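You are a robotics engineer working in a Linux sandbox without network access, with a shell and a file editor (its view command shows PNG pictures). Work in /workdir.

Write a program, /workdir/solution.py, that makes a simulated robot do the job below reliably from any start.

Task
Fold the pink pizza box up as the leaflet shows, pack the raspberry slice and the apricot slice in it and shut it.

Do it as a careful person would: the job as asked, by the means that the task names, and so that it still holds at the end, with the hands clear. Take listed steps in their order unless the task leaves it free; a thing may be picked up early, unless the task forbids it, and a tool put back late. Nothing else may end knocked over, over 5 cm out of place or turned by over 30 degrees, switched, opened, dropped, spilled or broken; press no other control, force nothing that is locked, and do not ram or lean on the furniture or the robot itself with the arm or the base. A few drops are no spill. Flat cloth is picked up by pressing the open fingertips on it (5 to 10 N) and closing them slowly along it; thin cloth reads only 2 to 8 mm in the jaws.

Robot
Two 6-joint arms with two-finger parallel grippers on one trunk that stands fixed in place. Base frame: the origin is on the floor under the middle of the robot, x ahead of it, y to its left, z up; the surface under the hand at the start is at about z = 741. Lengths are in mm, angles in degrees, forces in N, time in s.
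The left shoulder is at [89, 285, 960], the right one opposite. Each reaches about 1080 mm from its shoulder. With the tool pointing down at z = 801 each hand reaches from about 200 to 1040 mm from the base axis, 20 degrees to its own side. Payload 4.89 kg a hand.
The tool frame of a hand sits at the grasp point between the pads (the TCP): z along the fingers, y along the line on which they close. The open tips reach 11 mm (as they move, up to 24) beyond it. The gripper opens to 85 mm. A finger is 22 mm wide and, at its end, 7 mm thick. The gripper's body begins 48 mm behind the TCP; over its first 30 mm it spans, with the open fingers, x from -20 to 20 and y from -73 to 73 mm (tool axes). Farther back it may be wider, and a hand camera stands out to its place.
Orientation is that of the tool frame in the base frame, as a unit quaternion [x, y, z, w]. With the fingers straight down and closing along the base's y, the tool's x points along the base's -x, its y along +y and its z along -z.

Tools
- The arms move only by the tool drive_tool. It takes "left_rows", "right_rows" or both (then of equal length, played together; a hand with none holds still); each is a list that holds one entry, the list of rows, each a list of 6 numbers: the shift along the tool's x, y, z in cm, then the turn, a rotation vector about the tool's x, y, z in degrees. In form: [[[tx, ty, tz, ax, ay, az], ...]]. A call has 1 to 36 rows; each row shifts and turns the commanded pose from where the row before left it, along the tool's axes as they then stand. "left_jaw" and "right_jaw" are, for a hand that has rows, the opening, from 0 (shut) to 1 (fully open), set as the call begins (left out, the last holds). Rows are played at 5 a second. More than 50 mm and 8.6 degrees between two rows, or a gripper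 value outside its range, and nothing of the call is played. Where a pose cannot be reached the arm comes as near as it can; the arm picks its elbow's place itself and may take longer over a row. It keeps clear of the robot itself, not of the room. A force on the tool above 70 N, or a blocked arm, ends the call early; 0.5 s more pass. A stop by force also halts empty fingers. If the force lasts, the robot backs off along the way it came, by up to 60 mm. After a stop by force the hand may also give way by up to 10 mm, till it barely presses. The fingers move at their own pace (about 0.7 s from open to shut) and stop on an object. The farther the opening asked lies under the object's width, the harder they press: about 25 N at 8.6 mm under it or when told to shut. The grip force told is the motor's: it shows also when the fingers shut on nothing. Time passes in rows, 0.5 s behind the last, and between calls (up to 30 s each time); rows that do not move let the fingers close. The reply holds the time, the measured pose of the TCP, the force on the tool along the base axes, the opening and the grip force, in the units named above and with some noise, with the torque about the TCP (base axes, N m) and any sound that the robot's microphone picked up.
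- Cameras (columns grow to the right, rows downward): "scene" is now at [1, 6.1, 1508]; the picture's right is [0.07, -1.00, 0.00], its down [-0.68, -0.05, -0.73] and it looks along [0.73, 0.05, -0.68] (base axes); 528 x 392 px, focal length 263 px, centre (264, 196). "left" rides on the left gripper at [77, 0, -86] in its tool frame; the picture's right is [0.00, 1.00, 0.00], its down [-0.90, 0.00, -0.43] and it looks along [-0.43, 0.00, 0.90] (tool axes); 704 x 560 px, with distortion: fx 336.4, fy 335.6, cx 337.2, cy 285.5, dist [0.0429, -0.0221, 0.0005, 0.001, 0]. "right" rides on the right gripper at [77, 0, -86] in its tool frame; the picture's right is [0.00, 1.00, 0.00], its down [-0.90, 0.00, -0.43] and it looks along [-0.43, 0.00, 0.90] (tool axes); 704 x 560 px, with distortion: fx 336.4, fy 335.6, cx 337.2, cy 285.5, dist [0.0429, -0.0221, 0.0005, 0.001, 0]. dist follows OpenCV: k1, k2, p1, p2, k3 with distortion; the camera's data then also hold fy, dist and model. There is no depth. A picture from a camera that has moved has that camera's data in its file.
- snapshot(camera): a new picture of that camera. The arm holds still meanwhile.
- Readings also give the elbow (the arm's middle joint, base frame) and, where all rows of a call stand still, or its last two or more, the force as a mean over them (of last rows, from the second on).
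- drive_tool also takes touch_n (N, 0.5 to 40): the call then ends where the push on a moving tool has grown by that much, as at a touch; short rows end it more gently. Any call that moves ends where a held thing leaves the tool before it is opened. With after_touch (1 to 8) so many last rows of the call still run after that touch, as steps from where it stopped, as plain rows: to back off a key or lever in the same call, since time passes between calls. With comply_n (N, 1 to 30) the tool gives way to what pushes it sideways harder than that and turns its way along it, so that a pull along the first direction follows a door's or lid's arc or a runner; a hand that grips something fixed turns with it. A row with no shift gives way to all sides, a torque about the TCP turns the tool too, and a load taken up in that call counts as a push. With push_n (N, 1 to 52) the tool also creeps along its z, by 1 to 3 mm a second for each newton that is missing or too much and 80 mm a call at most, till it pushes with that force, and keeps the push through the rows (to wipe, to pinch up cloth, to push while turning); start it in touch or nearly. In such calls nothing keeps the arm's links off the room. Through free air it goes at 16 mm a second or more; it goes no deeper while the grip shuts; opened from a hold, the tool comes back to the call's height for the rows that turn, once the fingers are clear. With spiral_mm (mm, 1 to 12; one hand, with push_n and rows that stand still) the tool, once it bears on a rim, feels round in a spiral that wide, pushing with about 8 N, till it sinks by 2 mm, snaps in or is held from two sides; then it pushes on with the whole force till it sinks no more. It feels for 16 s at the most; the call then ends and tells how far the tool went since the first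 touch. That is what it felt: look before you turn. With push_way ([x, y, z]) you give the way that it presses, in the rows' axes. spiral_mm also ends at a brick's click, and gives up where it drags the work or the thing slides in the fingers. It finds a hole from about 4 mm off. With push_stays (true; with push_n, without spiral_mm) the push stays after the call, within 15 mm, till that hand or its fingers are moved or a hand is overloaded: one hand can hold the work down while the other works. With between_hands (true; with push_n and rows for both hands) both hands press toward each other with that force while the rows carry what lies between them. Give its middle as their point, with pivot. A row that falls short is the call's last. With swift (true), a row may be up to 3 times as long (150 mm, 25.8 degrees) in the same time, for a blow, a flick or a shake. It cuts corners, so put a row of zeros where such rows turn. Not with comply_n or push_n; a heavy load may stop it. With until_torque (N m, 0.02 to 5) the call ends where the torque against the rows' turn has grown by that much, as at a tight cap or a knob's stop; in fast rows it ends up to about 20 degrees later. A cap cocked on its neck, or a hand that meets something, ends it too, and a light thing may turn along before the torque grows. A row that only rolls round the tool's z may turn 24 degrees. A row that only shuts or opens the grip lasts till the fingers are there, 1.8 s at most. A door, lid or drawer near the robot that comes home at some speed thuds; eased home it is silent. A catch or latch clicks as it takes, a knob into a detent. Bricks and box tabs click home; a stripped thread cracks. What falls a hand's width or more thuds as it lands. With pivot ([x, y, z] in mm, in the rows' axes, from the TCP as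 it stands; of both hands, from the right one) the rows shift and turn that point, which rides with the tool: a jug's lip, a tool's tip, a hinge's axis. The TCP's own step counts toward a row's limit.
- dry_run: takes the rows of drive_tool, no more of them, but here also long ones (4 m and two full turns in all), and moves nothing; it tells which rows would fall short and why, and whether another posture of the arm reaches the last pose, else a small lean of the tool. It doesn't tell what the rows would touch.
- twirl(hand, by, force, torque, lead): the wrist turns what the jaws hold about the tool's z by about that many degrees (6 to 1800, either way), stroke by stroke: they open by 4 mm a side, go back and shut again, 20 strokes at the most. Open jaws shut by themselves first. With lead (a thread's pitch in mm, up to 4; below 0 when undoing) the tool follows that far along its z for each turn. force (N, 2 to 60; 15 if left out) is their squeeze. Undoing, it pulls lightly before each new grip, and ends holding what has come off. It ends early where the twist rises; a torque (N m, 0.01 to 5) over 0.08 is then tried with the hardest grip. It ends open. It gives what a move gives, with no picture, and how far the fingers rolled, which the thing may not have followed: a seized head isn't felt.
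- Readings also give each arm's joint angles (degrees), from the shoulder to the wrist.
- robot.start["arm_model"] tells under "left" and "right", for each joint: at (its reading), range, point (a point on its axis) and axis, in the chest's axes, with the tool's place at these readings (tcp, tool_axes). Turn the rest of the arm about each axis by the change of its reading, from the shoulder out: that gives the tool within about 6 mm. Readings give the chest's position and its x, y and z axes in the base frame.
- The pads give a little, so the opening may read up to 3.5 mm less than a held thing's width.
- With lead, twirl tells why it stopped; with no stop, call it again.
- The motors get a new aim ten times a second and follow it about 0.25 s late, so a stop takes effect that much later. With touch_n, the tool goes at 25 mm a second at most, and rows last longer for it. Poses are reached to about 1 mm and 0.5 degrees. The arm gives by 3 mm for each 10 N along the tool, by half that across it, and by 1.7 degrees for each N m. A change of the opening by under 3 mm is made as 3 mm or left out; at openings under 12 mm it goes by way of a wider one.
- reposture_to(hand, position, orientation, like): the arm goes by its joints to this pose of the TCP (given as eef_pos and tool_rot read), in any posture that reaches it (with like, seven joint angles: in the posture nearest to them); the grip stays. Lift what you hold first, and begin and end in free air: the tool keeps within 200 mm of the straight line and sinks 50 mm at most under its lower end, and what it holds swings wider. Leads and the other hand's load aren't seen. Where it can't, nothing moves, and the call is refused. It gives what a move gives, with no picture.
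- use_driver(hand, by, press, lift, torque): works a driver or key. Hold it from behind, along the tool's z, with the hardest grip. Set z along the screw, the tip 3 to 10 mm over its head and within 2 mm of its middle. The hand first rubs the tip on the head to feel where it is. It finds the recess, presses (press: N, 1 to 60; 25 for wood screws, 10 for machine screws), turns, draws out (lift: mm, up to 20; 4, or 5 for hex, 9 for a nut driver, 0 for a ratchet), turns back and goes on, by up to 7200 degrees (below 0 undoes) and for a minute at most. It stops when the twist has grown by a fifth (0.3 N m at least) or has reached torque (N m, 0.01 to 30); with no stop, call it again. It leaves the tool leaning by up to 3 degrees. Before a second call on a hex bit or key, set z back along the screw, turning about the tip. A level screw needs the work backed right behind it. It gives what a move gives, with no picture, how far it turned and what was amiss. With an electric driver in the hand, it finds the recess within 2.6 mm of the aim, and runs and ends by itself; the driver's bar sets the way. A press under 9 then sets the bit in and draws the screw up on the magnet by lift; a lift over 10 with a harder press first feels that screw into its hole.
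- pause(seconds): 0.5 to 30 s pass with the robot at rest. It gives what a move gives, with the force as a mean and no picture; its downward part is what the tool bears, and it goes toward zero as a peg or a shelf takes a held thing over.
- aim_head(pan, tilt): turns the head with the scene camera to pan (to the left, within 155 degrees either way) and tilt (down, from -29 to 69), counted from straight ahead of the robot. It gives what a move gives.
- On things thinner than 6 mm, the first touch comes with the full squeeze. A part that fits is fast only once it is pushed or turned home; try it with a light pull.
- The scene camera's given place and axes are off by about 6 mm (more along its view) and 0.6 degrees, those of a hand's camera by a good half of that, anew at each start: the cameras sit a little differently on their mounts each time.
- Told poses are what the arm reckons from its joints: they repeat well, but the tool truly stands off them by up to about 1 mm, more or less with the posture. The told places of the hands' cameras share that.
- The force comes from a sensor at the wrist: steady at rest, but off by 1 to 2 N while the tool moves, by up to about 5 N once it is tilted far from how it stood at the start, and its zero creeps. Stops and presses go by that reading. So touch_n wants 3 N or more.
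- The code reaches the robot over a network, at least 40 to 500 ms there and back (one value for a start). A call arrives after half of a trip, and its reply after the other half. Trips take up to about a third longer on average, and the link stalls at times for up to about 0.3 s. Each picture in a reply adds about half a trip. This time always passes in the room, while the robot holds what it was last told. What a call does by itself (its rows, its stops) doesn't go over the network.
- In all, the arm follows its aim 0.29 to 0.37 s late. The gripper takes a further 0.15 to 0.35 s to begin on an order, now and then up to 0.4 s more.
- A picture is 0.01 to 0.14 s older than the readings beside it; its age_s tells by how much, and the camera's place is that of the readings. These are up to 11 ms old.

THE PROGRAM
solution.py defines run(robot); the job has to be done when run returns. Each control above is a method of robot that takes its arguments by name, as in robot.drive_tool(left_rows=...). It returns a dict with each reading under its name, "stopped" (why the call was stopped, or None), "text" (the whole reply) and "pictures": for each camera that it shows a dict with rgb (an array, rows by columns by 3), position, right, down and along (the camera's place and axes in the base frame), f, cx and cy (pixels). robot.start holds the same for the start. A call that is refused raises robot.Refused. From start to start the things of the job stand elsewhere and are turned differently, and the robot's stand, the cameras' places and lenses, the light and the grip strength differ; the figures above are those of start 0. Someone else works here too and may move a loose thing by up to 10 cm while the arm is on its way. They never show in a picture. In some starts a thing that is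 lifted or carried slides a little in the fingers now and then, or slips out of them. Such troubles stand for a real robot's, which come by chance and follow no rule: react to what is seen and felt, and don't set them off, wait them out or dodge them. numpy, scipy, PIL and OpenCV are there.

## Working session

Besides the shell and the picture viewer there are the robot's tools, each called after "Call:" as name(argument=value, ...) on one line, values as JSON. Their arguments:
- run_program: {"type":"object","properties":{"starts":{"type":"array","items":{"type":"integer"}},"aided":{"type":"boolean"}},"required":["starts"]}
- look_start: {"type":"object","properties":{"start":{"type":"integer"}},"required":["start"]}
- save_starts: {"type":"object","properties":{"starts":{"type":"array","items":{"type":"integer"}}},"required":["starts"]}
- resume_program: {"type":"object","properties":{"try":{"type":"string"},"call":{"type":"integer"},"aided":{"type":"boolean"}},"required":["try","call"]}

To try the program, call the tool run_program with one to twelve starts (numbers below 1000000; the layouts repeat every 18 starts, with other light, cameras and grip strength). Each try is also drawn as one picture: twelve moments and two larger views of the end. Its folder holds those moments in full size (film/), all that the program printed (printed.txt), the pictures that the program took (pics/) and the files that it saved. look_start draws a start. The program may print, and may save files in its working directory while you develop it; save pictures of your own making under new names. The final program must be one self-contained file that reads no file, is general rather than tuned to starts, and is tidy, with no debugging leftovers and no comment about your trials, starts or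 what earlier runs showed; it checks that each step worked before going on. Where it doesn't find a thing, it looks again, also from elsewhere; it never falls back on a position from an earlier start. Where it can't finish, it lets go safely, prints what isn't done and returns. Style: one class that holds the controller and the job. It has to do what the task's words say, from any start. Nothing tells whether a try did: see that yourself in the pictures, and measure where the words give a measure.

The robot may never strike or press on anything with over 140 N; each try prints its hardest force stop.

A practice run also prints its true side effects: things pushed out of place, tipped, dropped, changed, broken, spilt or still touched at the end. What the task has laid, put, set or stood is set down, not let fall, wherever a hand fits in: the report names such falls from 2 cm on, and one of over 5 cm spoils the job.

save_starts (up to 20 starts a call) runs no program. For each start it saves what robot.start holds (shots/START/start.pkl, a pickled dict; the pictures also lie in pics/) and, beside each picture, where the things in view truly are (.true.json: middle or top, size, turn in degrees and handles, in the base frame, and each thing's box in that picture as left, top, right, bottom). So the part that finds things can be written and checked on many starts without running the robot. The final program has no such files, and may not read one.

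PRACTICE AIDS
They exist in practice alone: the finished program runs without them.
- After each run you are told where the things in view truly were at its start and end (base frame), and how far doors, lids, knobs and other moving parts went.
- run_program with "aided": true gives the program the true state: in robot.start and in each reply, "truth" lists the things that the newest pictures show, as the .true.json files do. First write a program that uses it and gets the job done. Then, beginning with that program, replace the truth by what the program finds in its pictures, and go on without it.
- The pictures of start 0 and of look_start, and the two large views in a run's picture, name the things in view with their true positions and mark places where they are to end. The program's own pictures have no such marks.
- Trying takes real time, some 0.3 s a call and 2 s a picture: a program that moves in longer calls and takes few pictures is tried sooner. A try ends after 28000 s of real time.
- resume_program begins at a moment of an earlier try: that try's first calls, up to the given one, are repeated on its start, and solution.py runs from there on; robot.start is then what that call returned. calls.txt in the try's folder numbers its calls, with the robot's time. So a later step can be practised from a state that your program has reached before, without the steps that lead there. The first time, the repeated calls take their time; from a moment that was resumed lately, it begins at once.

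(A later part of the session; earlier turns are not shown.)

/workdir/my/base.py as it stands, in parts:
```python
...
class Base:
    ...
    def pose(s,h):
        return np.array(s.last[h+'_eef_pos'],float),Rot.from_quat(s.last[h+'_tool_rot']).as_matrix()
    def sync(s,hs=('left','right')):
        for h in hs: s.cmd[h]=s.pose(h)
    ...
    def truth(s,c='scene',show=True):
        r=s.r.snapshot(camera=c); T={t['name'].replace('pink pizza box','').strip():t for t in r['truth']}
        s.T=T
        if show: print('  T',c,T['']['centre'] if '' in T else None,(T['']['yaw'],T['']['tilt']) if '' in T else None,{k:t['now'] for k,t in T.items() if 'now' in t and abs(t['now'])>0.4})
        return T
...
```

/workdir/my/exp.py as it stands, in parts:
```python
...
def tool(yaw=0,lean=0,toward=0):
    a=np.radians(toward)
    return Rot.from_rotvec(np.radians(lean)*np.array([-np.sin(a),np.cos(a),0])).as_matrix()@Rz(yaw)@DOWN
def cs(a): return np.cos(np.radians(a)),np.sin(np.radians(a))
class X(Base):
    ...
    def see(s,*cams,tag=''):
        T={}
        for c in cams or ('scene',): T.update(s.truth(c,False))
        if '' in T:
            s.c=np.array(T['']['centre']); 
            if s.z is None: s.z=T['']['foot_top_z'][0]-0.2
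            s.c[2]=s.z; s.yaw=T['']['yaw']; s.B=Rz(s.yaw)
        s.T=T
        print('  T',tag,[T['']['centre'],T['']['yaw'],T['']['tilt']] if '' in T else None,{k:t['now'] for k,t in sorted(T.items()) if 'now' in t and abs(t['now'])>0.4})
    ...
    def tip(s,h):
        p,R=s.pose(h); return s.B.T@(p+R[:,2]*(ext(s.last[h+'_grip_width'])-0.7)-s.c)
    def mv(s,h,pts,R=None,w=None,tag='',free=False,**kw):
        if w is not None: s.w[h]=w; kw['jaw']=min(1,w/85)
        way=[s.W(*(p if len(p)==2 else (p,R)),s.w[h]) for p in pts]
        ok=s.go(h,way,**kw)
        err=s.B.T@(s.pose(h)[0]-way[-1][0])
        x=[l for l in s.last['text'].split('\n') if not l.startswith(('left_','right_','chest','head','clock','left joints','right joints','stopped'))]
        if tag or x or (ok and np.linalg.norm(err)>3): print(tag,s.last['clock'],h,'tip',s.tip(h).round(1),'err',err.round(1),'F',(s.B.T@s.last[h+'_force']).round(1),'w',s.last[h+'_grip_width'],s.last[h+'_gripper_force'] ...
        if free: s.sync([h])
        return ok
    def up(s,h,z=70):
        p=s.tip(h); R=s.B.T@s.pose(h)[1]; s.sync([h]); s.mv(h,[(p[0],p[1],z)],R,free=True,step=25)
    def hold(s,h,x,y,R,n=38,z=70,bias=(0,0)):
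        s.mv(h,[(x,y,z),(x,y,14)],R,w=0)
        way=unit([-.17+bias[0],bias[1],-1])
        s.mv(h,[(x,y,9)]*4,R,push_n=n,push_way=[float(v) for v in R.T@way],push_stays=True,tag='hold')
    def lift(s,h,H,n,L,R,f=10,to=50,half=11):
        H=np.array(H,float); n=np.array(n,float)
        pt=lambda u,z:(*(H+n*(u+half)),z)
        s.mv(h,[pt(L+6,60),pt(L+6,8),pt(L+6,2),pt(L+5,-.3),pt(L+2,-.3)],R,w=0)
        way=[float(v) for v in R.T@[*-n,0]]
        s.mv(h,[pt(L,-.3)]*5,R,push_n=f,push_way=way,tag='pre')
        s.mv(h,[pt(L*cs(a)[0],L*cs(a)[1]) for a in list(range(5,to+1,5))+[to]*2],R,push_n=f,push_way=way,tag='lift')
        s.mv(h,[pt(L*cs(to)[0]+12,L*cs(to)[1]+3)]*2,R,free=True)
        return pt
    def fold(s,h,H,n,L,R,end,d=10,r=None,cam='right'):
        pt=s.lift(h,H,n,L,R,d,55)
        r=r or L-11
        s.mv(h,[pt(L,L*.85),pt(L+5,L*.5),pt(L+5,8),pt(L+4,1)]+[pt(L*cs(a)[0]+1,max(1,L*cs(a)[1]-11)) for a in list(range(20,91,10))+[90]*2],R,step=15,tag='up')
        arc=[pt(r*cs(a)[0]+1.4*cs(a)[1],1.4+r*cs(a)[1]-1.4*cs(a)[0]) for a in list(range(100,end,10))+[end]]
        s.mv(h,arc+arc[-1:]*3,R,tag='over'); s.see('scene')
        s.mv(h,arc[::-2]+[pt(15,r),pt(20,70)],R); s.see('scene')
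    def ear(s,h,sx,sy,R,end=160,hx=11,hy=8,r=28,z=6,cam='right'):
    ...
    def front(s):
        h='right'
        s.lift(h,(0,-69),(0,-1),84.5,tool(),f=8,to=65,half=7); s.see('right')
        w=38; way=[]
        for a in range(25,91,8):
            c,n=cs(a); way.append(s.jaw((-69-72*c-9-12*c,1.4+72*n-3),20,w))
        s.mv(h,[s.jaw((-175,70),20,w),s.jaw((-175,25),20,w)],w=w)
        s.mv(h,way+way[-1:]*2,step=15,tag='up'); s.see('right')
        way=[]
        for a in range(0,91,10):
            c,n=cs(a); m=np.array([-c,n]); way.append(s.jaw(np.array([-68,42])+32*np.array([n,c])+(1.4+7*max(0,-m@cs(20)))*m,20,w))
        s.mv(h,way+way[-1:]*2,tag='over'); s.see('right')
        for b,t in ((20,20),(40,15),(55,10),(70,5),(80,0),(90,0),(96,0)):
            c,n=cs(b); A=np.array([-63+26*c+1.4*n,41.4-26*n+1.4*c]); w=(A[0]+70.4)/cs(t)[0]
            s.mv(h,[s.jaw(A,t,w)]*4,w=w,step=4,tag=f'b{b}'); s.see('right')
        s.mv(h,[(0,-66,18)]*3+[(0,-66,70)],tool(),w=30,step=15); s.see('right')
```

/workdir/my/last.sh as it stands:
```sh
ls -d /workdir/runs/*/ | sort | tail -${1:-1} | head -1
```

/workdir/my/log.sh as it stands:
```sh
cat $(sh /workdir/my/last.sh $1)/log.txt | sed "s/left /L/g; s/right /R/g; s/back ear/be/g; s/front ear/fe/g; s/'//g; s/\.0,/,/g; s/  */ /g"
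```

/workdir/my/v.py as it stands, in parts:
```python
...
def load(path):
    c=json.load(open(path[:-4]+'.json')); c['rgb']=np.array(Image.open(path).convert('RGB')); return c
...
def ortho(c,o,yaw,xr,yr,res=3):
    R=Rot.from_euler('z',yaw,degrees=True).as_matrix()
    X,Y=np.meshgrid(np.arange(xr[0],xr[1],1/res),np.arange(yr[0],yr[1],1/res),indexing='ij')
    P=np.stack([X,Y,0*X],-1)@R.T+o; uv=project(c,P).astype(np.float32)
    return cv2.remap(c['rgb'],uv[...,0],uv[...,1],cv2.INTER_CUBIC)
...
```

```bash
cd /workdir; sh my/log.sh | sed 's/[0-9.]* Ltip.*//' | tr -d '\n' | sed 's/##/\n##/g' | tail -6
cat my/base.py my/exp.py > solution.py; cat >> solution.py <<'E'
def run(robot):
    s=X(robot); h='left'
    HR=tool(90,30,-90); D=tool()
    s.mv('right',[(-80,-200,200)],HR,w=0,free=True)
    s.mv('left',[(0,50,60),(0,50,8)],D)
    s.mv('left',[(0,50,3)]*3+[(-55,90,3)],D,step=8,push_n=8); s.up('left'); s.see()
    s.mv('left',[(-140,30,70)],D)
    s.hold('right',0,-35,HR); s.see()
    def test(name,sx,R,w,half,d,z0=-0.3,more=0,n=1):
        pt=lambda u,z:(sx*(121+half+u),25,z)
        s.mv(h,[pt(6,20)]*3+[pt(6,z0+4),pt(6,z0+4)],R,w=w); f0=np.array(s.last[h+'_force'])
        s.mv(h,[pt(5,z0),pt(2,z0),pt(0,z0),pt(-d/2,z0)]+[pt(-d,z0)]*3,R)
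        def show():
            t=s.tip(h); F=s.B.T@(s.last[h+'_force']-f0); return f'u {sx*t[0]-121-half:.1f} z {t[2]-z0:.1f} N {sx*F[0]:.1f} Fz {F[2]:.1f}'
        a=show()
        s.mv(h,[pt(-d-more*q/24-39.5*(1-cs(q)[0]),z0+39.5*cs(q)[1]) for q in list(range(4*n,25,4*n))+[24]*3],R)
        print('##',name,sx,d,more,n,a,'->',show())
        s.mv(h,[pt(8,18)],R)
    for sx in (-1,1):
        for d,m,n in ((2,2,1),(3,2,1),(3,2,2),(4.5,0,1),(6,0,1),(2,4,1)): test('side',sx,tool(),0,11,d,more=m,n=n)
        for d,m in ((2,2),(3,2),(4.5,0),(6,0)): test('side lean',sx,tool(0,3,90-90*sx),0,11,d,.3,m)
        s.see()
        for d,m in ((2,2),(3,2),(4.5,0),(6,0)): test('back',sx,tool(-90),0,7,d,more=m)
        for d,m in ((2,2),(3,2),(4.5,0),(6,0)): test('back lean',sx,tool(-90,3,90-90*sx),0,7,d,.1,m)
        s.see()
        for d,m in ((2,2),(3,2),(5,0),(7,0),(9,0),(12,0)): test('pad',sx,tool(-90,4,90-90*sx),70,-35,d,2.6,m)
        s.see()
E
sed -i 's/np.linalg.norm(err)>3)/np.linalg.norm(err)>8)/' solution.py my/exp.py
```

```text
## pad -1 3 z0: u -2.1 z 2.6 N 6.0 Fz 1.8 | z2: u -2.0 z 2.6 N 5.9 Fz 2.1 | z4: u -1.8 z 3.2 N 4.8 Fz -0.4 | z6: u -1.7 z 4.7 N 3.6 Fz -1.5 | z9: u -2.1 z 7.9 N 2.7 Fz -1.6 |
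## pad -1 5 z0: u -2.4 z 2.6 N 8.8 Fz 1.4 | z2: u -2.5 z 2.6 N 8.2 Fz 1.0 | z4: u -2.6 z 2.8 N 9.7 Fz -1.1 |  z6: u -2.6 z 4.6 N 7.2 Fz -1.6 | z9: u -2.9 z 7.7 N 6.2 Fz -2.8 |
## pad -1 7  z0: u -3.3 z 2.6 N 12.0 Fz 1.6 |  z2: u -3.3 z 2.6 N 12.1 Fz 1.4 |  z4: u -3.5 z 3.1 N 13.2 Fz -1.0 |  z6: u -3.6 z 5.0 N 10.0 Fz -1.1 |  z9: u -3.6 z 7.6 N 9.5 Fz -2.2 | T [[734, 50, 747.0], -9, 0] {}
## side 1 3 z0: u -0.3 z -0.0 N 4.1 Fz -0.9 | z2: u -0.4 z 2.2 N 4.5 Fz -2.3 | z4: u -0.5 z 3.7 N 4.6 Fz -3.1 | z6: u -2.3 z 6.4 N -0.2 Fz -1.3 |
## side 1 4.5  z0: u -0.7 z 0.7 N 9.0 Fz 0.6 |  z2: u -1.0 z 2.3 N 7.2 Fz -1.1 |  z4: u -1.0 z 4.1 N 6.9 Fz -2.1 | z6: u -1.5 z 6.0 N 6.8 Fz -2.6 | z9: u -1.9 z 8.1 N 6.6 Fz -2.7 |
## side 1 6  z0: u -1.4 z 1.1 N 11.0 Fz -0.3 |  z2: u -1.6 z 3.6 N 10.8 Fz -1.2 |  z4: u -1.9 z 4.8 N 9.8 Fz -1.6 |  z6: u -2.5 z 6.9 N 9.7 Fz -3.0 | z9: u -5.4 z 9.7 N -0.4 Fz -1.0 | T [[733, 50, 747.0], -9, 0] {}
```

Call:
run_program(starts=[14], aided=true)

```text
start 14: the program ran to its end; ended at 451 s after 208 calls; force stops 0; side effects: bake box is still touched; picture: runs/011_start14/film.png
truly, at the start (base frame, mm): pink pizza box middle [808.0, 7.0, 747.0], turned -7.0 degrees; raspberry slice middle [708.0, -200.0, 766.0], turned 22.0 degrees; pink pizza box inside top [808.0, 9.0, 749.0], turned -7.0 degrees; apricot slice middle [748.0, -323.0, 766.0], turned -10.0 degrees; pink pizza box left back ear middle [719.0, 106.0, 747.0], turned to 0.0 degrees (shut 90.0, open 0.0); pink pizza box left side middle [708.0, 19.0, 747.0], turned to 0.0 degrees (shut 90.0, open 0.0); pastry board middle [758.0, -280.0, 752.0], turned -103.0 degrees; pink pizza box left lid wing middle [738.0, 191.0, 747.0], turned to 0.0 degrees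 (shut 90.0, open 0.0); pink pizza box left front ear middle [697.0, -70.0, 747.0], turned to -0.0 degrees (shut 90.0, open 0.0); pink pizza box back wall middle [819.0, 95.0, 747.0], turned to -0.0 degrees (shut 90.0, open 0.0); pink pizza box inner wall middle [792.0, -126.0, 747.0], turned to 0.0 degrees (shut 90.0, open 0.0); pink pizza box lid middle [829.0, 178.0, 747.0], turned to 0.0 degrees (shut 90.0, open 0.0); pink pizza box wall top middle [795.0, -104.0, 747.0], turned to 0.0 degrees (shut 90.0, open 0.0); pink pizza box front wall middle [798.0, -81.0, 747.0], turned to -0.0 degrees (shut 90.0, open 0.0); pink pizza box lid flap middle [838.0, 256.0, 747.0], turned to 0.0 degrees (shut 90.0, open 0.0)
truly, at the end (base frame, mm): pink pizza box middle [789.0, 35.0, 747.0], turned -17.0 degrees; raspberry slice middle [708.0, -200.0, 766.0], turned 22.0 degrees; pink pizza box inside top [790.0, 36.0, 749.0], turned -17.0 degrees; apricot slice middle [748.0, -323.0, 766.0], turned -10.0 degrees; pink pizza box front wall middle [764.0, -50.0, 747.0], turned to 0.4 degrees (shut 90.0, open 0.0); pink pizza box wall top middle [757.0, -72.0, 747.0], turned to -0.0 degrees (shut 90.0, open 0.0); pink pizza box right side middle [886.0, 5.0, 747.0], turned to 0.1 degrees (shut 90.0, open 0.0); pink pizza box left side middle [694.0, 63.0, 755.0], turned to 24.3 degrees (shut 90.0, open 0.0); pink pizza box left front ear middle [668.0, -23.0, 755.0], turned to -0.0 degrees (shut 90.0, open 0.0); pink pizza box inner wall middle [751.0, -94.0, 748.0], turned to -0.0 degrees (shut 90.0, open 0.0); pink pizza box right front ear middle [860.0, -81.0, 747.0], turned to 0.1 degrees (shut 90.0, open 0.0); pink pizza box right back ear middle [911.0, 90.0, 747.0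], turned to 0.2 degrees (shut 90.0, open 0.0); pink pizza box back wall middle [815.0, 120.0, 747.0], turned to 0.2 degrees (shut 90.0, open 0.0); pink pizza box left back ear middle [720.0, 147.0, 755.0], turned to 0.0 degrees (shut 90.0, open 0.0); pink pizza box right lid wing middle [927.0, 176.0, 747.0], turned to 0.0 degrees (shut 90.0, open 0.0); box leaflet middle [1072.0, -97.0, 878.0], turned -116.0 degrees
truly, parts that move: pink pizza box left back ear turns from 90 (shut) to 0 (open) degrees: 0 at the start, 0 to 0 on the way, 0 at the end; pink pizza box left side turns from 90 (shut) to 0 (open) degrees: 0 at the start, 0 to 46.1 on the way, 24.3 at the end; pink pizza box left lid wing turns from 90 (shut) to 0 (open) degrees: 0 at the start, 0 to 0 on the way, 0 at the end; pink pizza box left front ear turns from 90 (shut) to 0 (open) degrees: -0 at the start, -0 to -0 on the way, -0 at the end; pink pizza box back wall turns from 90 (shut) to 0 (open) degrees: -0 at the start, -0 to 0.2 on the way, 0.2 at the end; pink pizza box inner wall turns from 90 (shut) to 0 (open) degrees: 0 at the start, 0 to 0 on the way, -0 at the end; pink pizza box lid turns from 90 (shut) to 0 (open) degrees: 0 at the start, -0.2 to 0 on the way, -0.2 at the end; pink pizza box wall top turns from 90 (shut) to 0 (open) degrees: 0 at the start, 0 to 0 on the way, -0 at the end
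```

```bash
cd /workdir; sh my/log.sh
```

```text
 T [[808, 7, 747.0], -7, 0] {}
 T [[763, 45, 747.0], -8, 0] {}
hold 19.3 Rtip [ -0.1 -34.2 8.2] err [-0.5 0.4 -1. ] F [-1.3 -0.7 35.5] w 0.0 16.0
 T [[763, 45, 747.0], -8, 0] {}
## side -1 2 2 1 u -0.8 z 0.3 N 5.7 Fz 2.0 -> u -7.3 z 15.6 N 0.4 Fz -0.5
## side -1 3 2 1 u -1.4 z 0.2 N 5.8 Fz 2.4 -> u -4.3 z 14.2 N 11.9 Fz -1.5
## side -1 3 2 2 u -1.8 z 0.4 N 5.6 Fz 1.1 -> u -5.0 z 13.5 N 9.4 Fz -2.7
## side -1 4.5 0 1 u -2.2 z 0.2 N 8.6 Fz 2.4 -> u -6.3 z 13.9 N 4.4 Fz -4.0
## side -1 6 0 1 u -2.6 z 0.2 N 11.7 Fz 3.1 -> u -7.6 z 14.4 N 6.5 Fz -1.4
## side -1 2 4 1 u -2.4 z 0.3 N 0.8 Fz 0.5 -> u -7.7 z 14.7 N 5.0 Fz -2.5
## side lean -1 2 2 1 u -2.5 z 0.3 N 1.4 Fz -0.3 -> u -6.4 z 14.7 N 4.2 Fz -3.9
## side lean -1 3 2 1 u -3.7 z 0.1 N 0.8 Fz -0.1 -> u -7.4 z 14.7 N 3.3 Fz -3.2
## side lean -1 4.5 0 1 u -4.1 z 0.2 N 4.5 Fz 2.4 -> u -7.6 z 15.0 N 3.7 Fz -3.0
## side lean -1 6 0 1 u -4.1 z 0.2 N 9.3 Fz 3.1 -> u -8.3 z 14.1 N 3.6 Fz -3.2
 T [[765, 45, 747.0], -8, 0] {Lside: 14.5}
## back -1 2 2 1 u 3.0 z 0.2 N 18.2 Fz 7.3 -> u -4.9 z 16.6 N 13.0 Fz 4.2
## back -1 3 2 1 u 2.6 z 0.3 N 21.3 Fz 7.2 -> u -5.9 z 15.9 N 10.5 Fz 3.1
## back -1 4.5 0 1 u 1.2 z 0.3 N 20.4 Fz 7.5 -> u -6.9 z 14.8 N 5.4 Fz -1.2
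## back -1 6 0 1 u 0.2 z 0.2 N 22.1 Fz 7.9 -> u -8.6 z 14.7 N 5.8 Fz -0.9
## back lean -1 2 2 1 u -0.9 z -0.1 N 7.2 Fz 1.4 -> u -8.1 z 14.9 N 3.5 Fz -2.8
## back lean -1 3 2 1 u -0.9 z 0.1 N 12.6 Fz 3.8 -> u -8.8 z 14.2 N 3.8 Fz -2.6
## back lean -1 4.5 0 1 u -1.0 z 0.1 N 15.3 Fz 4.2 -> u -8.3 z 14.2 N 3.5 Fz -2.6
## back lean -1 6 0 1 u -1.2 z 0.3 N 20.8 Fz 6.2 -> u -9.7 z 13.9 N 3.5 Fz -3.6
 T [[768, 45, 747.0], -10, 0] {Lside: 23.2}
## pad -1 2 2 1 u -2.8 z 0.3 N 1.9 Fz 2.8 -> u -8.3 z 15.0 N 2.3 Fz -2.3
## pad -1 3 2 1 u -3.9 z 0.1 N 1.6 Fz 1.2 -> u -9.5 z 15.0 N 3.2 Fz -1.9
## pad -1 5 0 1 u -5.7 z 0.3 N 1.9 Fz 2.1 -> u -9.1 z 15.3 N 1.2 Fz -1.9
## pad -1 7 0 1 u -6.4 z 0.3 N 6.8 Fz 2.1 -> u -11.6 z 14.5 N 3.0 Fz -2.8
## pad -1 9 0 1 u -7.2 z 0.9 N 11.4 Fz 2.8 -> u -13.5 z 14.0 N 2.2 Fz -3.3
## pad -1 12 0 1 u -8.7 z 2.2 N 16.3 Fz 5.9 -> u -14.0 z 19.3 N 10.6 Fz 5.0
 T [[769, 44, 747.0], -11, 0] {Lside: 24.5}
 239.3 Ltip [133. 23.7 18.9] err [-5.2 -1.3 15.2] F [ 0. 0.3 -0.9] w 0.0 20.4 Lhand out of reach, approached as far as the arm can: row 12 (row 12: joint 3 at its end (1 is at the shoulder); short by 7.0 mm and 2.0 degrees)
 241.8 Ltip [125.1 24.1 15.3] err [-5.1 -0.9 15.6] F [ 0.1 0.6 -0.1] w 0.0 21.0
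 244.6 Ltip [119.4 24.3 31.5] err [-5.3 -0.7 15.7] F [ 0.4 0.2 -1.3] w 0.0 21.2
## side 1 2 2 1 u -6.9 z 15.6 N 0.0 Fz 0.8 -> u -12.6 z 31.8 N 0.3 Fz -0.4
 245.9 Ltip [132.7 24.3 33.9] err [-7.5 -0.7 15.9] F [ 0.1 -0.1 -0.6] w 0.0 20.9
 248.0 Ltip [132.8 24.2 19.8] err [-5.4 -0.8 16.1] F [-0.2 0.5 -0.3] w 0.0 20.9
 250.4 Ltip [124.3 24.5 15.9] err [-4.9 -0.5 16.2] F [ 0.1 0.3 -0.7] w 0.0 20.4
 253.4 Ltip [118.3 25.2 32. ] err [-5.5 0.2 16.2] F [-0.1 0.7 -1.2] w 0.0 21.3
## side 1 3 2 1 u -7.7 z 16.2 N 0.3 Fz -0.4 -> u -13.7 z 32.3 N 0.1 Fz -0.9
 254.8 Ltip [132.7 24.4 33.5] err [-7.5 -0.6 15.5] F [-0.1 0.7 0.2] w 0.0 21.1
 256.9 Ltip [132.9 23.9 19.7] err [-5.3 -1. 16. ] F [0.5 0.3 0.1] w 0.0 20.9
 259.4 Ltip [124.1 24.1 16.1] err [-5.1 -0.9 16.4] F [ 0.4 0.7 -0.5] w 0.0 20.8
 261.8 Ltip [118.3 23.9 31.4] err [-5.5 -1. 15.6] F [ 0.5 0.7 -1.2] w 0.0 20.9
## side 1 3 2 2 u -7.9 z 16.4 N -0.1 Fz -0.6 -> u -13.7 z 31.7 N 0.0 Fz -1.3
 263.2 Ltip [133.1 24.4 33.7] err [-7.2 -0.6 15.7] F [-0.6 0.4 -0.2] w 0.0 20.9
 265.2 Ltip [132.7 24. 19.7] err [-5.5 -1. 16. ] F [-0.4 -0.4 -0.1] w 0.0 20.8
 267.6 Ltip [121.9 24.2 15.3] err [-5.8 -0.7 15.6] F [ 0.4 0.9 -0.6] w 0.0 21.0
 270.6 Ltip [119. 24.4 31.3] err [-5.3 -0.6 15.5] F [ 0. 0.4 -1.2] w 0.0 20.9
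## side 1 4.5 0 1 u -10.1 z 15.6 N 0.9 Fz -0.5 -> u -13.0 z 31.6 N 0.5 Fz -1.1
 272.0 Ltip [133. 23.9 33.6] err [-7.3 -1. 15.6] F [-0.5 0.4 -0.8] w 0.0 21.1
 274.2 Ltip [132.4 23.6 20.1] err [-5.8 -1.3 16.4] F [-0.4 0.7 0. ] w 0.0 21.4
 276.6 Ltip [120.2 24.5 15.7] err [-6. -0.4 16. ] F [-0.2 0.4 -0.2] w 0.0 21.0
 279.5 Ltip [117. 24.6 31.4] err [-5.7 -0.4 15.6] F [ 0.4 0.6 -1. ] w 0.0 21.4
## side 1 6 0 1 u -11.8 z 16.0 N 0.3 Fz -0.2 -> u -15.0 z 31.7 N 0.8 Fz -1.0
 280.9 Ltip [132.8 24.2 33.3] err [-7.4 -0.8 15.3] F [ 0.1 0.5 -0.1] w 0.0 20.7
 282.9 Ltip [132.3 23.9 19.4] err [-5.8 -1. 15.7] F [ 0. 0.5 -0.3] w 0.0 21.0
 285.5 Ltip [124.8 24.2 15.6] err [-5.4 -0.8 15.9] F [ 0. 0.8 -0.4] w 0.0 20.8
 288.3 Ltip [117.3 24.7 31.4] err [-5.4 -0.3 15.6] F [ 0.1 0.2 -1. ] w 0.0 21.1
## side 1 2 4 1 u -7.2 z 15.9 N 0.0 Fz -0.1 -> u -14.7 z 31.7 N 0.1 Fz -0.7
 289.7 Ltip [132.9 24. 33.5] err [-7.4 -0.9 15.5] F [0.4 0.9 0.7] w 0.0 20.9
 290.9 Ltip [132.7 24.2 33.8] err [-6.8 -0.8 29.5] F [0.4 0.5 0.2] w 0.0 21.3 Lhand out of reach, approached as far as the arm can: row 1 (row 1: joint 3 at its end (1 is at the shoulder); short by 2.0 mm and 3.0 degrees)
 293.4 Ltip [125.2 24.2 29.5] err [-6.3 -0.8 29.2] F [-0.1 0.5 -0.3] w 0.0 20.7
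 296.3 Ltip [118.5 24.7 45.1] err [-7.5 -0.3 28.7] F [ 0.5 0.3 -1.2] w 0.0 21.4
## side lean 1 2 2 1 u -6.8 z 29.2 N -0.5 Fz -0.5 -> u -13.5 z 44.8 N 0.0 Fz -1.4
 297.7 Ltip [132.5 24.4 47. ] err [-9.1 -0.5 29. ] F [-0. 0.6 -0.6] w 0.0 21.2
 299.8 Ltip [132.4 24. 33.3] err [-7.1 -0.9 29. ] F [-0.6 0.3 -0.2] w 0.0 21.0
 302.3 Ltip [123.6 24.5 29.4] err [-6.9 -0.5 29.1] F [ 1. 0.7 -0.5] w 0.0 21.0
 305.1 Ltip [117.5 25.1 44.9] err [-7.6 0.1 28.5] F [-0. 0.1 -0.6] w 0.0 20.6
## side lean 1 3 2 1 u -8.4 z 29.1 N 1.6 Fz -0.3 -> u -14.5 z 44.6 N 0.5 Fz -0.4
 306.6 Ltip [132.5 24.2 47.4] err [-9.1 -0.7 29.4] F [ 0.4 1. -0.5] w 0.0 20.7
 308.7 Ltip [132.5 24.1 33.8] err [-7. -0.8 29.5] F [ 0.7 -0.1 -0.3] w 0.0 20.8
 311.2 Ltip [122.2 24.4 29.1] err [-6.8 -0.6 28.8] F [ 0.3 -0.4 -0.5] w 0.0 21.0
 314.2 Ltip [118. 24.6 45.1] err [-7.6 -0.4 28.7] F [ 0.1 0.5 -0.8] w 0.0 21.3
## side lean 1 4.5 0 1 u -9.8 z 28.8 N -0.5 Fz -0.2 -> u -14.0 z 44.8 N -0.6 Fz -0.5
 315.8 Ltip [132.5 24.5 47.6] err [-9.1 -0.4 29.6] F [ 0. 0.3 -0.7] w 0.0 21.4
 317.9 Ltip [132.3 24.2 33.7] err [-7.2 -0.8 29.4] F [-0.4 0.4 0.1] w 0.0 21.2
 320.3 Ltip [121.2 25. 29. ] err [-6.4 0. 28.7] F [ 0.3 0.2 -0.6] w 0.0 20.8
 323.2 Ltip [116.6 25.1 44.4] err [-7.5 0.2 28. ] F [ 0.3 0.7 -1. ] w 0.0 21.2
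## side lean 1 6 0 1 u -10.8 z 28.7 N 0.7 Fz -0.7 -> u -15.4 z 44.1 N 0.7 Fz -1.1
 324.6 Ltip [132.7 24.5 46.7] err [-8.9 -0.5 28.7] F [-0.3 0.6 -0.3] w 0.0 21.4
 T [[790, 33, 747.0], -17, 0] {Lside: 24.4}
 326.6 Ltip [107.6 40.9 47.9] err [-26.9 15.9 44.2] F [-0. 0.7 -0.9] w 0.0 20.9 Lhand out of reach, approached as far as the arm can: row 2 (row 2: joint 3 at its end (1 is at the shoulder); short by 3.0 mm and 4.0 degrees)
 329.0 Ltip [106.5 32.3 43.2] err [-20. 7.4 43.5] F [-0.2 1.1 -0.5] w 0.0 20.7
 331.9 Ltip [104.7 27.6 59.5] err [-16.4 2.7 43.7] F [-0.1 0.6 -1.1] w 0.0 21.4
## back 1 2 2 1 u -21.5 z 43.5 N -0.2 Fz 0.4 -> u -23.3 z 59.8 N -0.1 Fz -0.2
 333.2 Ltip [106.2 42.4 61.5] err [-30.3 17.5 43.5] F [-0. -0.2 -0.3] w 0.0 21.3
 335.3 Ltip [106.8 40.5 47.6] err [-27.7 15.5 43.9] F [-0.1 0.8 0.2] w 0.0 20.5
 337.8 Ltip [106.3 31.5 43.1] err [-19.2 6.5 43.4] F [-0.1 0.9 -0.4] w 0.0 20.8
 340.8 Ltip [104.3 26.2 59.4] err [-15.8 1.3 43.6] F [-0.1 1. -0.6] w 0.0 21.4
## back 1 3 2 1 u -21.7 z 43.4 N 0.1 Fz -0.6 -> u -23.7 z 59.7 N 0.0 Fz -0.8
 342.0 Ltip [106.4 42.7 61.7] err [-30.2 17.7 43.7] F [0.1 0.6 0.2] w 0.0 20.9
 344.1 Ltip [106.6 40.4 46.6] err [-27.9 15.4 42.9] F [ 0.3 -0.1 0.1] w 0.0 20.6
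 346.5 Ltip [106.5 30.3 43.4] err [-17.6 5.4 43.7] F [ 0.1 0.9 -0.1] w 0.0 20.9
 349.4 Ltip [104.5 27.2 59.6] err [-16.1 2.3 43.8] F [ 0. 0.2 -0.4] w 0.0 21.3
## back 1 4.5 0 1 u -21.5 z 43.7 N -0.3 Fz -0.2 -> u -23.5 z 59.9 N -0.3 Fz -0.5
 350.7 Ltip [106.7 42.5 61.6] err [-29.9 17.6 43.6] F [ 0.2 0.6 -0.3] w 0.0 20.7
 352.9 Ltip [106.9 40.1 47.8] err [-27.6 15.2 44.1] F [ 0. 0.5 -0.1] w 0.0 21.0
 355.3 Ltip [105.7 28.9 43.6] err [-16.9 3.9 43.9] F [ 0.2 0.9 -0.4] w 0.0 20.7
 358.2 Ltip [104.8 25.1 59.2] err [-14.4 0.2 43.4] F [ 0.4 0.5 -0.3] w 0.0 21.4
## back 1 6 0 1 u -22.3 z 43.9 N 0.2 Fz -0.3 -> u -23.2 z 59.5 N 0.3 Fz -0.2
 360.4 Ltip [106.8 42. 61.9] err [-29.7 17. 43.9] F [ 0.5 0.4 -0.8] w 0.0 21.5
 362.4 Ltip [107.5 39.7 48.2] err [-28.1 15.9 44.1] F [ 0.2 0.2 -0.1] w 0.0 20.9
 365.9 Ltip [106.9 32.5 43.5] err [-20.7 8.7 43.4] F [-0.3 0.2 -0.9] w 0.0 20.6
 368.7 Ltip [105. 27. 59.4] err [-17.3 3.2 43.2] F [ 0.2 0.8 -0.6] w 0.0 21.5
## back lean 1 2 2 1 u -21.1 z 43.4 N -0.4 Fz -0.8 -> u -23.0 z 59.3 N 0.0 Fz -0.5
 370.2 Ltip [106.4 42.5 61.5] err [-31.3 18.7 43.5] F [ 0.5 -0.5 -0.5] w 0.0 20.8
 372.4 Ltip [107.3 40.4 47.5] err [-28.3 16.6 43.4] F [-0. 0.7 -0.5] w 0.0 20.8
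 374.8 Ltip [105.6 31.7 43.4] err [-21.1 7.9 43.3] F [ 0.4 0.8 -0.7] w 0.0 21.6
 377.7 Ltip [104.7 25.8 60. ] err [-16.6 2.1 43.8] F [ 0.4 0.3 -0.8] w 0.0 20.9
## back lean 1 3 2 1 u -22.4 z 43.3 N 0.4 Fz -0.2 -> u -23.3 z 59.9 N 0.4 Fz -0.3
 379.1 Ltip [106.1 41.9 61.4] err [-31.5 18.1 43.4] F [ 0.5 -0. -0.8] w 0.0 21.0
 381.2 Ltip [107.1 40. 47.7] err [-28.5 16.2 43.6] F [-0.2 0.2 -0.7] w 0.0 21.3
 383.7 Ltip [105.8 29.5 43.9] err [-19.4 5.7 43.8] F [-0.1 0.9 -0.7] w 0.0 20.6
 386.5 Ltip [104.4 27. 59.8] err [-17.3 3.2 43.6] F [-0.1 0.7 -0.7] w 0.0 21.0
## back lean 1 4.5 0 1 u -22.2 z 43.8 N 0.1 Fz 0.0 -> u -23.6 z 59.7 N 0.0 Fz 0.0
 387.9 Ltip [106.6 42.3 61. ] err [-31. 18.6 43. ] F [-0.3 0.2 -0.8] w 0.0 20.6
 389.9 Ltip [107.6 40.3 47.4] err [-28.1 16.5 43.3] F [-0.2 0.2 -0.1] w 0.0 21.1
 392.4 Ltip [106. 28.6 43.5] err [-17.7 4.8 43.4] F [ 0. 0.9 -0.8] w 0.0 21.3
 395.3 Ltip [104.8 25.1 59.4] err [-15.5 1.4 43.2] F [ 0.3 0.3 -0.5] w 0.0 20.6
## back lean 1 6 0 1 u -22.0 z 43.4 N 0.2 Fz -0.7 -> u -23.2 z 59.3 N 0.5 Fz -0.4
 396.7 Ltip [106.6 42. 61.4] err [-31.1 18.2 43.4] F [ 0.1 0.9 -0.9] w 0.0 21.0
 T [[789, 34, 747.0], -17, 0] {Lside: 24.4}
 399.5 Ltip [101.8 -3.2 49.6] err [ 8.5 -27.2 42.9] F [ 0.6 -0. -0.3] w 70.5 0.0
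 402.0 Ltip [101. -11.1 45.5] err [ 15.7 -35.1 42.8] F [0. 0.5 0. ] w 70.5 0.1
 404.9 Ltip [ 99.6 -16.4 61.7] err [ 19.7 -40.4 42.9] F [-0.3 0.1 -1.2] w 70.5 0.1
## pad 1 2 2 1 u 15.0 z 42.9 N -0.6 Fz 0.3 -> u 13.6 z 59.1 N -1.0 Fz -0.9
 406.2 Ltip [101.9 -1.5 61.3] err [ 6.6 -25.5 43.2] F [-0.8 -0.1 -1. ] w 70.5 0.1
 408.3 Ltip [101.7 -2.7 50.3] err [ 8.4 -26.7 43.6] F [ 0.1 -0.1 -0.1] w 70.5 0.1
 410.8 Ltip [100.9 -11.7 46.2] err [ 16.6 -35.7 43.5] F [ 0.3 0.8 -1.1] w 70.5 0.0
 413.6 Ltip [ 99.7 -17.5 61.9] err [ 20.8 -41.4 43.1] F [-0.1 1.1 -0.8] w 70.5 0.0
## pad 1 3 2 1 u 14.9 z 43.6 N 0.1 Fz -1.0 -> u 13.7 z 59.3 N -0.3 Fz -0.7
 414.9 Ltip [102.2 -1.4 61.8] err [ 6.8 -25.3 43.7] F [ 0. 0.6 -1.1] w 70.5 0.0
 416.9 Ltip [101.7 -3.6 50.3] err [ 8.4 -27.5 43.6] F [-0.2 0.3 -0.5] w 70.5 0.0
 419.4 Ltip [100.8 -13.9 45.5] err [ 18.5 -37.9 42.8] F [ 0.2 0.3 -1. ] w 70.5 0.1
 422.2 Ltip [ 99.7 -17.6 61.7] err [ 20.8 -41.5 42.9] F [ 0.4 0.2 -1.3] w 70.5 0.0
## pad 1 5 0 1 u 14.8 z 42.9 N 0.4 Fz -0.5 -> u 13.7 z 59.1 N 0.6 Fz -0.8
 423.6 Ltip [101.4 -1.4 61.2] err [ 6.1 -25.3 43.1] F [-0.2 0.2 -1.1] w 70.5 0.0
 425.7 Ltip [101.8 -3.5 49.8] err [ 8.5 -27.5 43.1] F [-0.5 0.2 -0.5] w 70.5 0.0
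 428.4 Ltip [100.4 -16.3 46.1] err [ 20. -40.3 43.4] F [ 0.2 0.4 -0.5] w 70.5 0.0
 431.2 Ltip [ 99.2 -19.4 62.3] err [ 22.3 -43.4 43.5] F [-0.2 0.4 -1.2] w 70.5 0.0
## pad 1 7 0 1 u 14.4 z 43.5 N 0.7 Fz 0.0 -> u 13.2 z 59.7 N 0.3 Fz -0.7
 432.4 Ltip [101.8 -1.6 61.7] err [ 6.5 -25.5 43.6] F [-0.4 0.2 -0.9] w 70.5 0.0
 434.6 Ltip [102.4 -3.4 50.6] err [ 9. -27.3 43.9] F [-0.3 0.3 -0.5] w 70.5 0.1
 437.0 Ltip [100.8 -18.7 46. ] err [ 22.5 -42.7 43.3] F [-0.2 1. -0.8] w 70.5 0.0
 439.9 Ltip [ 99.3 -21.7 62.1] err [ 24.4 -45.6 43.3] F [-0. 0.8 -0.5] w 70.5 0.0
## pad 1 9 0 1 u 14.8 z 43.4 N 0.1 Fz -0.3 -> u 13.3 z 59.5 N 0.3 Fz 0.0
 441.2 Ltip [101.7 -1.3 61.1] err [ 6.4 -25.2 43. ] F [ 0. 0.3 -0.3] w 70.5 0.0
 443.3 Ltip [102.4 -3.5 49.9] err [ 9.1 -27.4 43.2] F [-0.2 0.4 -0.3] w 70.5 0.1
 445.7 Ltip [ 99.8 -21.1 46. ] err [ 24.5 -45.1 43.3] F [-0.2 0.7 -0.3] w 70.5 0.0
 448.6 Ltip [ 98.3 -24.4 62.1] err [ 26.5 -48.4 43.3] F [ 0.1 0.9 -1.2] w 70.5 0.1
## pad 1 12 0 1 u 13.8 z 43.4 N 0.0 Fz 0.0 -> u 12.3 z 59.5 N 0.3 Fz -0.9
 450.1 Ltip [102. -1.4 62.1] err [ 6.7 -25.4 44. ] F [-0.7 0.2 -0.3] w 70.5 0.0
 T [[789, 35, 747.0], -17, 0] {Lside: 24.3}
```

```bash
cd /workdir
python3 - <<'E'
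import sys,pickle; sys.path.insert(0,'my')
from v import *; from tr import truth
ims=[]
for s in range(18):
    T=truth(s); z=T['pink pizza box']['foot_top_z'][0]
    o=ortho(load(f'shots/{s}/pics/000_scene.png'),np.array([0,0,z]),180,(-1150,-400),(-800,400),res=0.33).copy()
    f=lambda x,y:(int((800-y)*.33),int((1150-x)*.33))
    cv2.circle(o,f(60,420),int(915*.33),(0,0,255)); cv2.circle(o,f(60,-420),int(915*.33),(255,0,0))
    for x in (500,600,700): cv2.line(o,f(x,800),f(x,760),(0,0,0)); cv2.line(o,f(x,10),f(x,-10),(0,0,0))
    cv2.putText(o,str(s),(3,15),0,.5,(0,0,0),2); ims.append(o)
ims+= [ims[0]*0]*2
Image.fromarray(np.vstack([np.hstack(ims[i:i+4]) for i in range(0,20,4)])).save('my/a.png')
E
```

```text
(no output)
```

View /workdir/my/a.png

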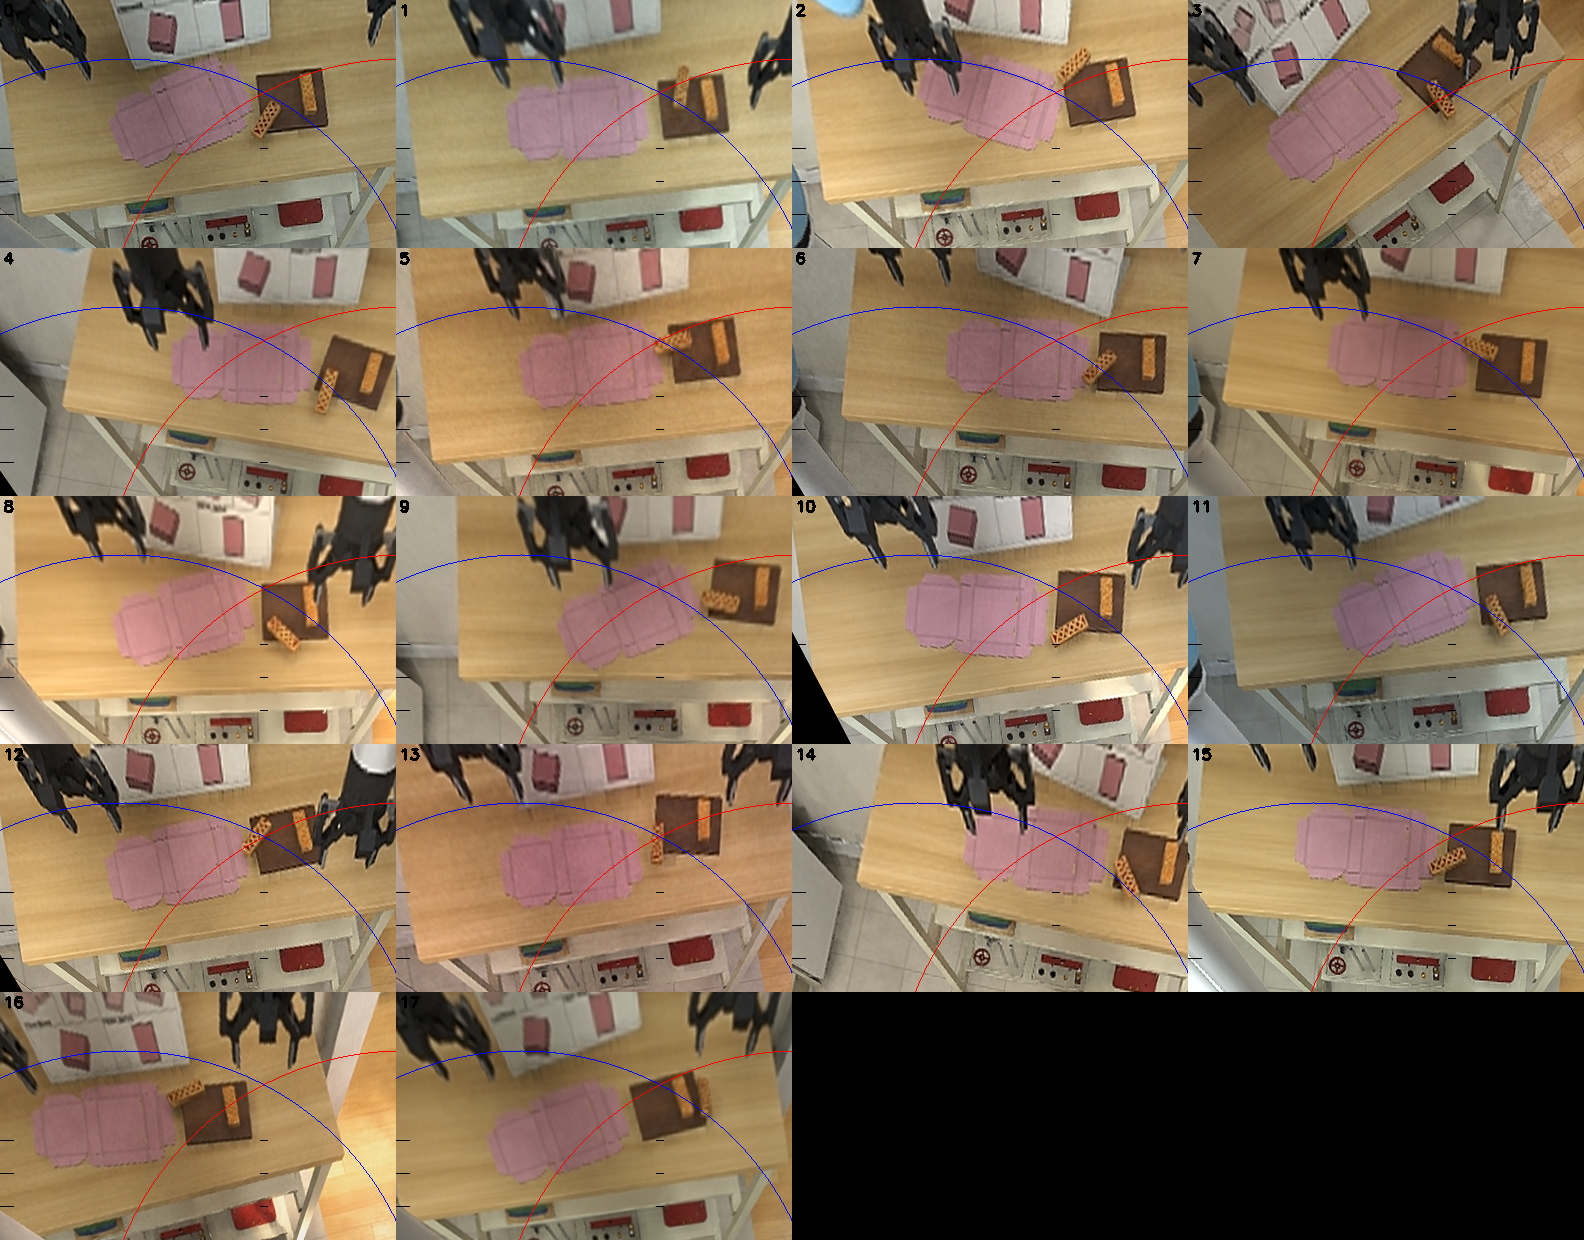

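```bash
cd /workdir
python3 - <<'E'
s=open('my/exp.py').read()
a=s.index('    def lift'); b=s.index('    def fold')
s=s[:a]+'''    def lift(s,h,H,n,L,R,d=2.5,more=3,to=50,half=11):
        H=np.array(H,float); n=np.array(n,float)
        pt=lambda u,z:(*(H+n*(u+half)),z)
        for k in range(4):
            s.mv(h,[pt(L+6,50),pt(L+6,8),pt(L+6,3),pt(L+6,3),pt(L+6,3)],R,w=0); f0=np.array(s.last[h+'_force'])
            N=lambda:(s.B.T@(s.last[h+'_force']-f0))[:2]@n
            s.mv(h,[pt(L+5,-.3),pt(L+2,-.3),pt(L,-.3)]+[pt(L-2,-.5)]*3,R); u=L-2
            while N()<2.5 and u>L-9:
                u-=1.5; s.mv(h,[pt(u,-.5)]*3,R)
            e=(s.tip(h)[:2]-H)@n-half-L; print('edge',round(e,1),'N',round(N(),1),'z',s.tip(h)[2].round(1))
            da=np.degrees(3/L)
            A=[da,2*da,3*da]+list(np.arange(4*da,to,5))+[to]*3
            s.mv(h,[pt(e+L*cs(a)[0]-d-more*min(1,a/20),L*cs(a)[1]-.5-3*cs(a)[1]) for a in A],R,tag='lift'); ok=N()>1.5
            s.mv(h,[pt(L*cs(to)[0]+12,L*cs(to)[1]+3)],R)
            if ok: return pt
        raise SystemExit
'''+s[b:]
s=s.replace("end,d=10,r=None","end,r=None").replace("s.lift(h,H,n,L,R,d,55)","s.lift(h,H,n,L,R,to=55)").replace("f=8,to=65","to=65")
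s=s.replace("        if free: s.sync([h])","        if 'out of reach' in s.last['text']: raise SystemExit\n        if free: s.sync([h])")
open('my/exp.py','w').write(s)
E
sed -i 's/$/ | cut -c1-260 | head -${2:-90}/' my/log.sh
cat my/base.py my/exp.py > solution.py; cat >> solution.py <<'E'
def run(robot):
    s=X(robot)
    HR=tool(90,30,-90); HL=tool(-90,30,90); D=tool()
    s.mv('right',[(-80,-200,200)],HR,w=0,free=True)
    for dx,a in ((-40,15),(-40,-15)):
        s.mv('left',[(-101,0,60),(-101,0,8)],D)
        s.mv('left',[((-101,0,-3),D)]*3+[((-101*cs(a)[0]+dx,-101*cs(a)[1],-3),tool(a))],step=6,turn=2,tag='drag'); s.mv('left',[((-101*cs(a)[0]+dx,-101*cs(a)[1],40),tool(a))]); s.see()
    s.mv('left',[(-140,30,70)],D)
    s.hold('right',0,-35,HR)
    s.fold('left',(-81.5,25),(-1,0),39.5,D,160)
    s.fold('left',(81.5,25),(1,0),39.5,D,160)
    E=tool(0,15,90)
    s.ear('left',1,1,E,z=7.5,end=166); s.ear('left',-1,1,E,z=7.5,end=166)
    s.mv('left',[(0,80,70)],HL)
    s.up('right'); E=tool(0,20,-90); s.mv('right',[(0,-100,70)],E)
    s.hold('left',0,45,HL)
    s.ear('right',1,-1,E,z=8,end=166); s.ear('right',-1,-1,E,z=8,end=166)
    s.front()
E
```

```text
(no output)
```

Call:
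run_program(starts=[1], aided=true)

```text
start 1: the program ran to its end; ended at 256 s after 121 calls; force stops 0; side effects: bake box is still touched; bake box inner is still touched; picture: runs/012_start1/film.png
truly, at the start (base frame, mm): pink pizza box middle [782.0, 185.0, 744.0], turned 5.0 degrees; raspberry slice middle [850.0, -71.0, 763.0], turned 172.0 degrees; pink pizza box inside top [782.0, 187.0, 746.0], turned 5.0 degrees; apricot slice middle [812.0, -152.0, 763.0], turned 9.0 degrees; pink pizza box left back ear middle [674.0, 264.0, 744.0], turned to 0.0 degrees (shut 90.0, open 0.0); pink pizza box left side middle [681.0, 177.0, 744.0], turned to 0.0 degrees (shut 90.0, open 0.0); pastry board middle [807.0, -107.0, 749.0], turned -84.0 degrees; pink pizza box left lid wing middle [676.0, 352.0, 744.0], turned to 0.0 degrees (shut 90.0, open 0.0); pink pizza box left front ear middle [689.0, 87.0, 744.0], turned to -0.0 degrees (shut 90.0, open 0.0); pink pizza box back wall middle [774.0, 274.0, 744.0], turned to -0.0 degrees (shut 90.0, open 0.0); pink pizza box lid middle [767.0, 357.0, 744.0], turned to 0.0 degrees (shut 90.0, open 0.0); pink pizza box front wall middle [790.0, 97.0, 744.0], turned to -0.0 degrees (shut 90.0, open 0.0)
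truly, at the end (base frame, mm): pink pizza box middle [710.0, 170.0, 744.0], turned 4.0 degrees; raspberry slice middle [850.0, -71.0, 763.0], turned 172.0 degrees; pink pizza box inside top [709.0, 172.0, 746.0], turned 4.0 degrees; apricot slice middle [812.0, -152.0, 763.0], turned 9.0 degrees; pink pizza box inner wall middle [715.0, 97.0, 807.0], turned to 5.3 degrees (shut 90.0, open 0.0); pink pizza box wall top middle [715.0, 92.0, 786.0], turned to 25.9 degrees (shut 90.0, open 0.0); pink pizza box back wall middle [704.0, 259.0, 744.0], turned to 0.0 degrees (shut 90.0, open 0.0); pink pizza box front wall middle [715.0, 96.0, 763.0], turned to 74.2 degrees (shut 90.0, open 0.0); pink pizza box left back ear middle [640.0, 232.0, 769.0], turned to 88.1 degrees (shut 90.0, open 0.0); pink pizza box right back ear middle [771.0, 241.0, 770.0], turned to 88.8 degrees (shut 90.0, open 0.0); pink pizza box right front ear middle [778.0, 109.0, 770.0], turned to 89.5 degrees (shut 90.0, open 0.0); pink pizza box left front ear middle [651.0, 99.0, 770.0], turned to 87.2 degrees (shut 90.0, open 0.0); pink pizza box left side middle [623.0, 165.0, 763.0], turned to 74.2 degrees (shut 90.0, open 0.0); pink pizza box right side middle [797.0, 176.0, 763.0], turned to 72.0 degrees (shut 90.0, open 0.0); pink pizza box lid middle [698.0, 342.0, 745.0], turned to -0.0 degrees (shut 90.0, open 0.0); pink pizza box right lid wing middle [789.0, 351.0, 745.0], turned to 0.0 degrees (shut 90.0, open 0.0)
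truly, parts that move: pink pizza box left back ear turns from 90 (shut) to 0 (open) degrees: 0 at the start, -16.6 to 160.6 on the way, 88.1 at the end; pink pizza box left side turns from 90 (shut) to 0 (open) degrees: 0 at the start, 0 to 142.1 on the way, 74.2 at the end; pink pizza box left lid wing turns from 90 (shut) to 0 (open) degrees: 0 at the start, 0 to 0 on the way, 0 at the end; pink pizza box left front ear turns from 90 (shut) to 0 (open) degrees: -0 at the start, -16.6 to 158.9 on the way, 87.2 at the end; pink pizza box back wall turns from 90 (shut) to 0 (open) degrees: -0 at the start, -0 to -0 on the way, 0 at the end; pink pizza box lid turns from 90 (shut) to 0 (open) degrees: 0 at the start, 0 to 0 on the way, -0 at the end; pink pizza box front wall turns from 90 (shut) to 0 (open) degrees: -0 at the start, -0 to 92.3 on the way, 74.2 at the end; pink pizza box inner wall turns from 90 (shut) to 0 (open) degrees: 0 at the start, -3.1 to 17.5 on the way, 5.3 at the end
```

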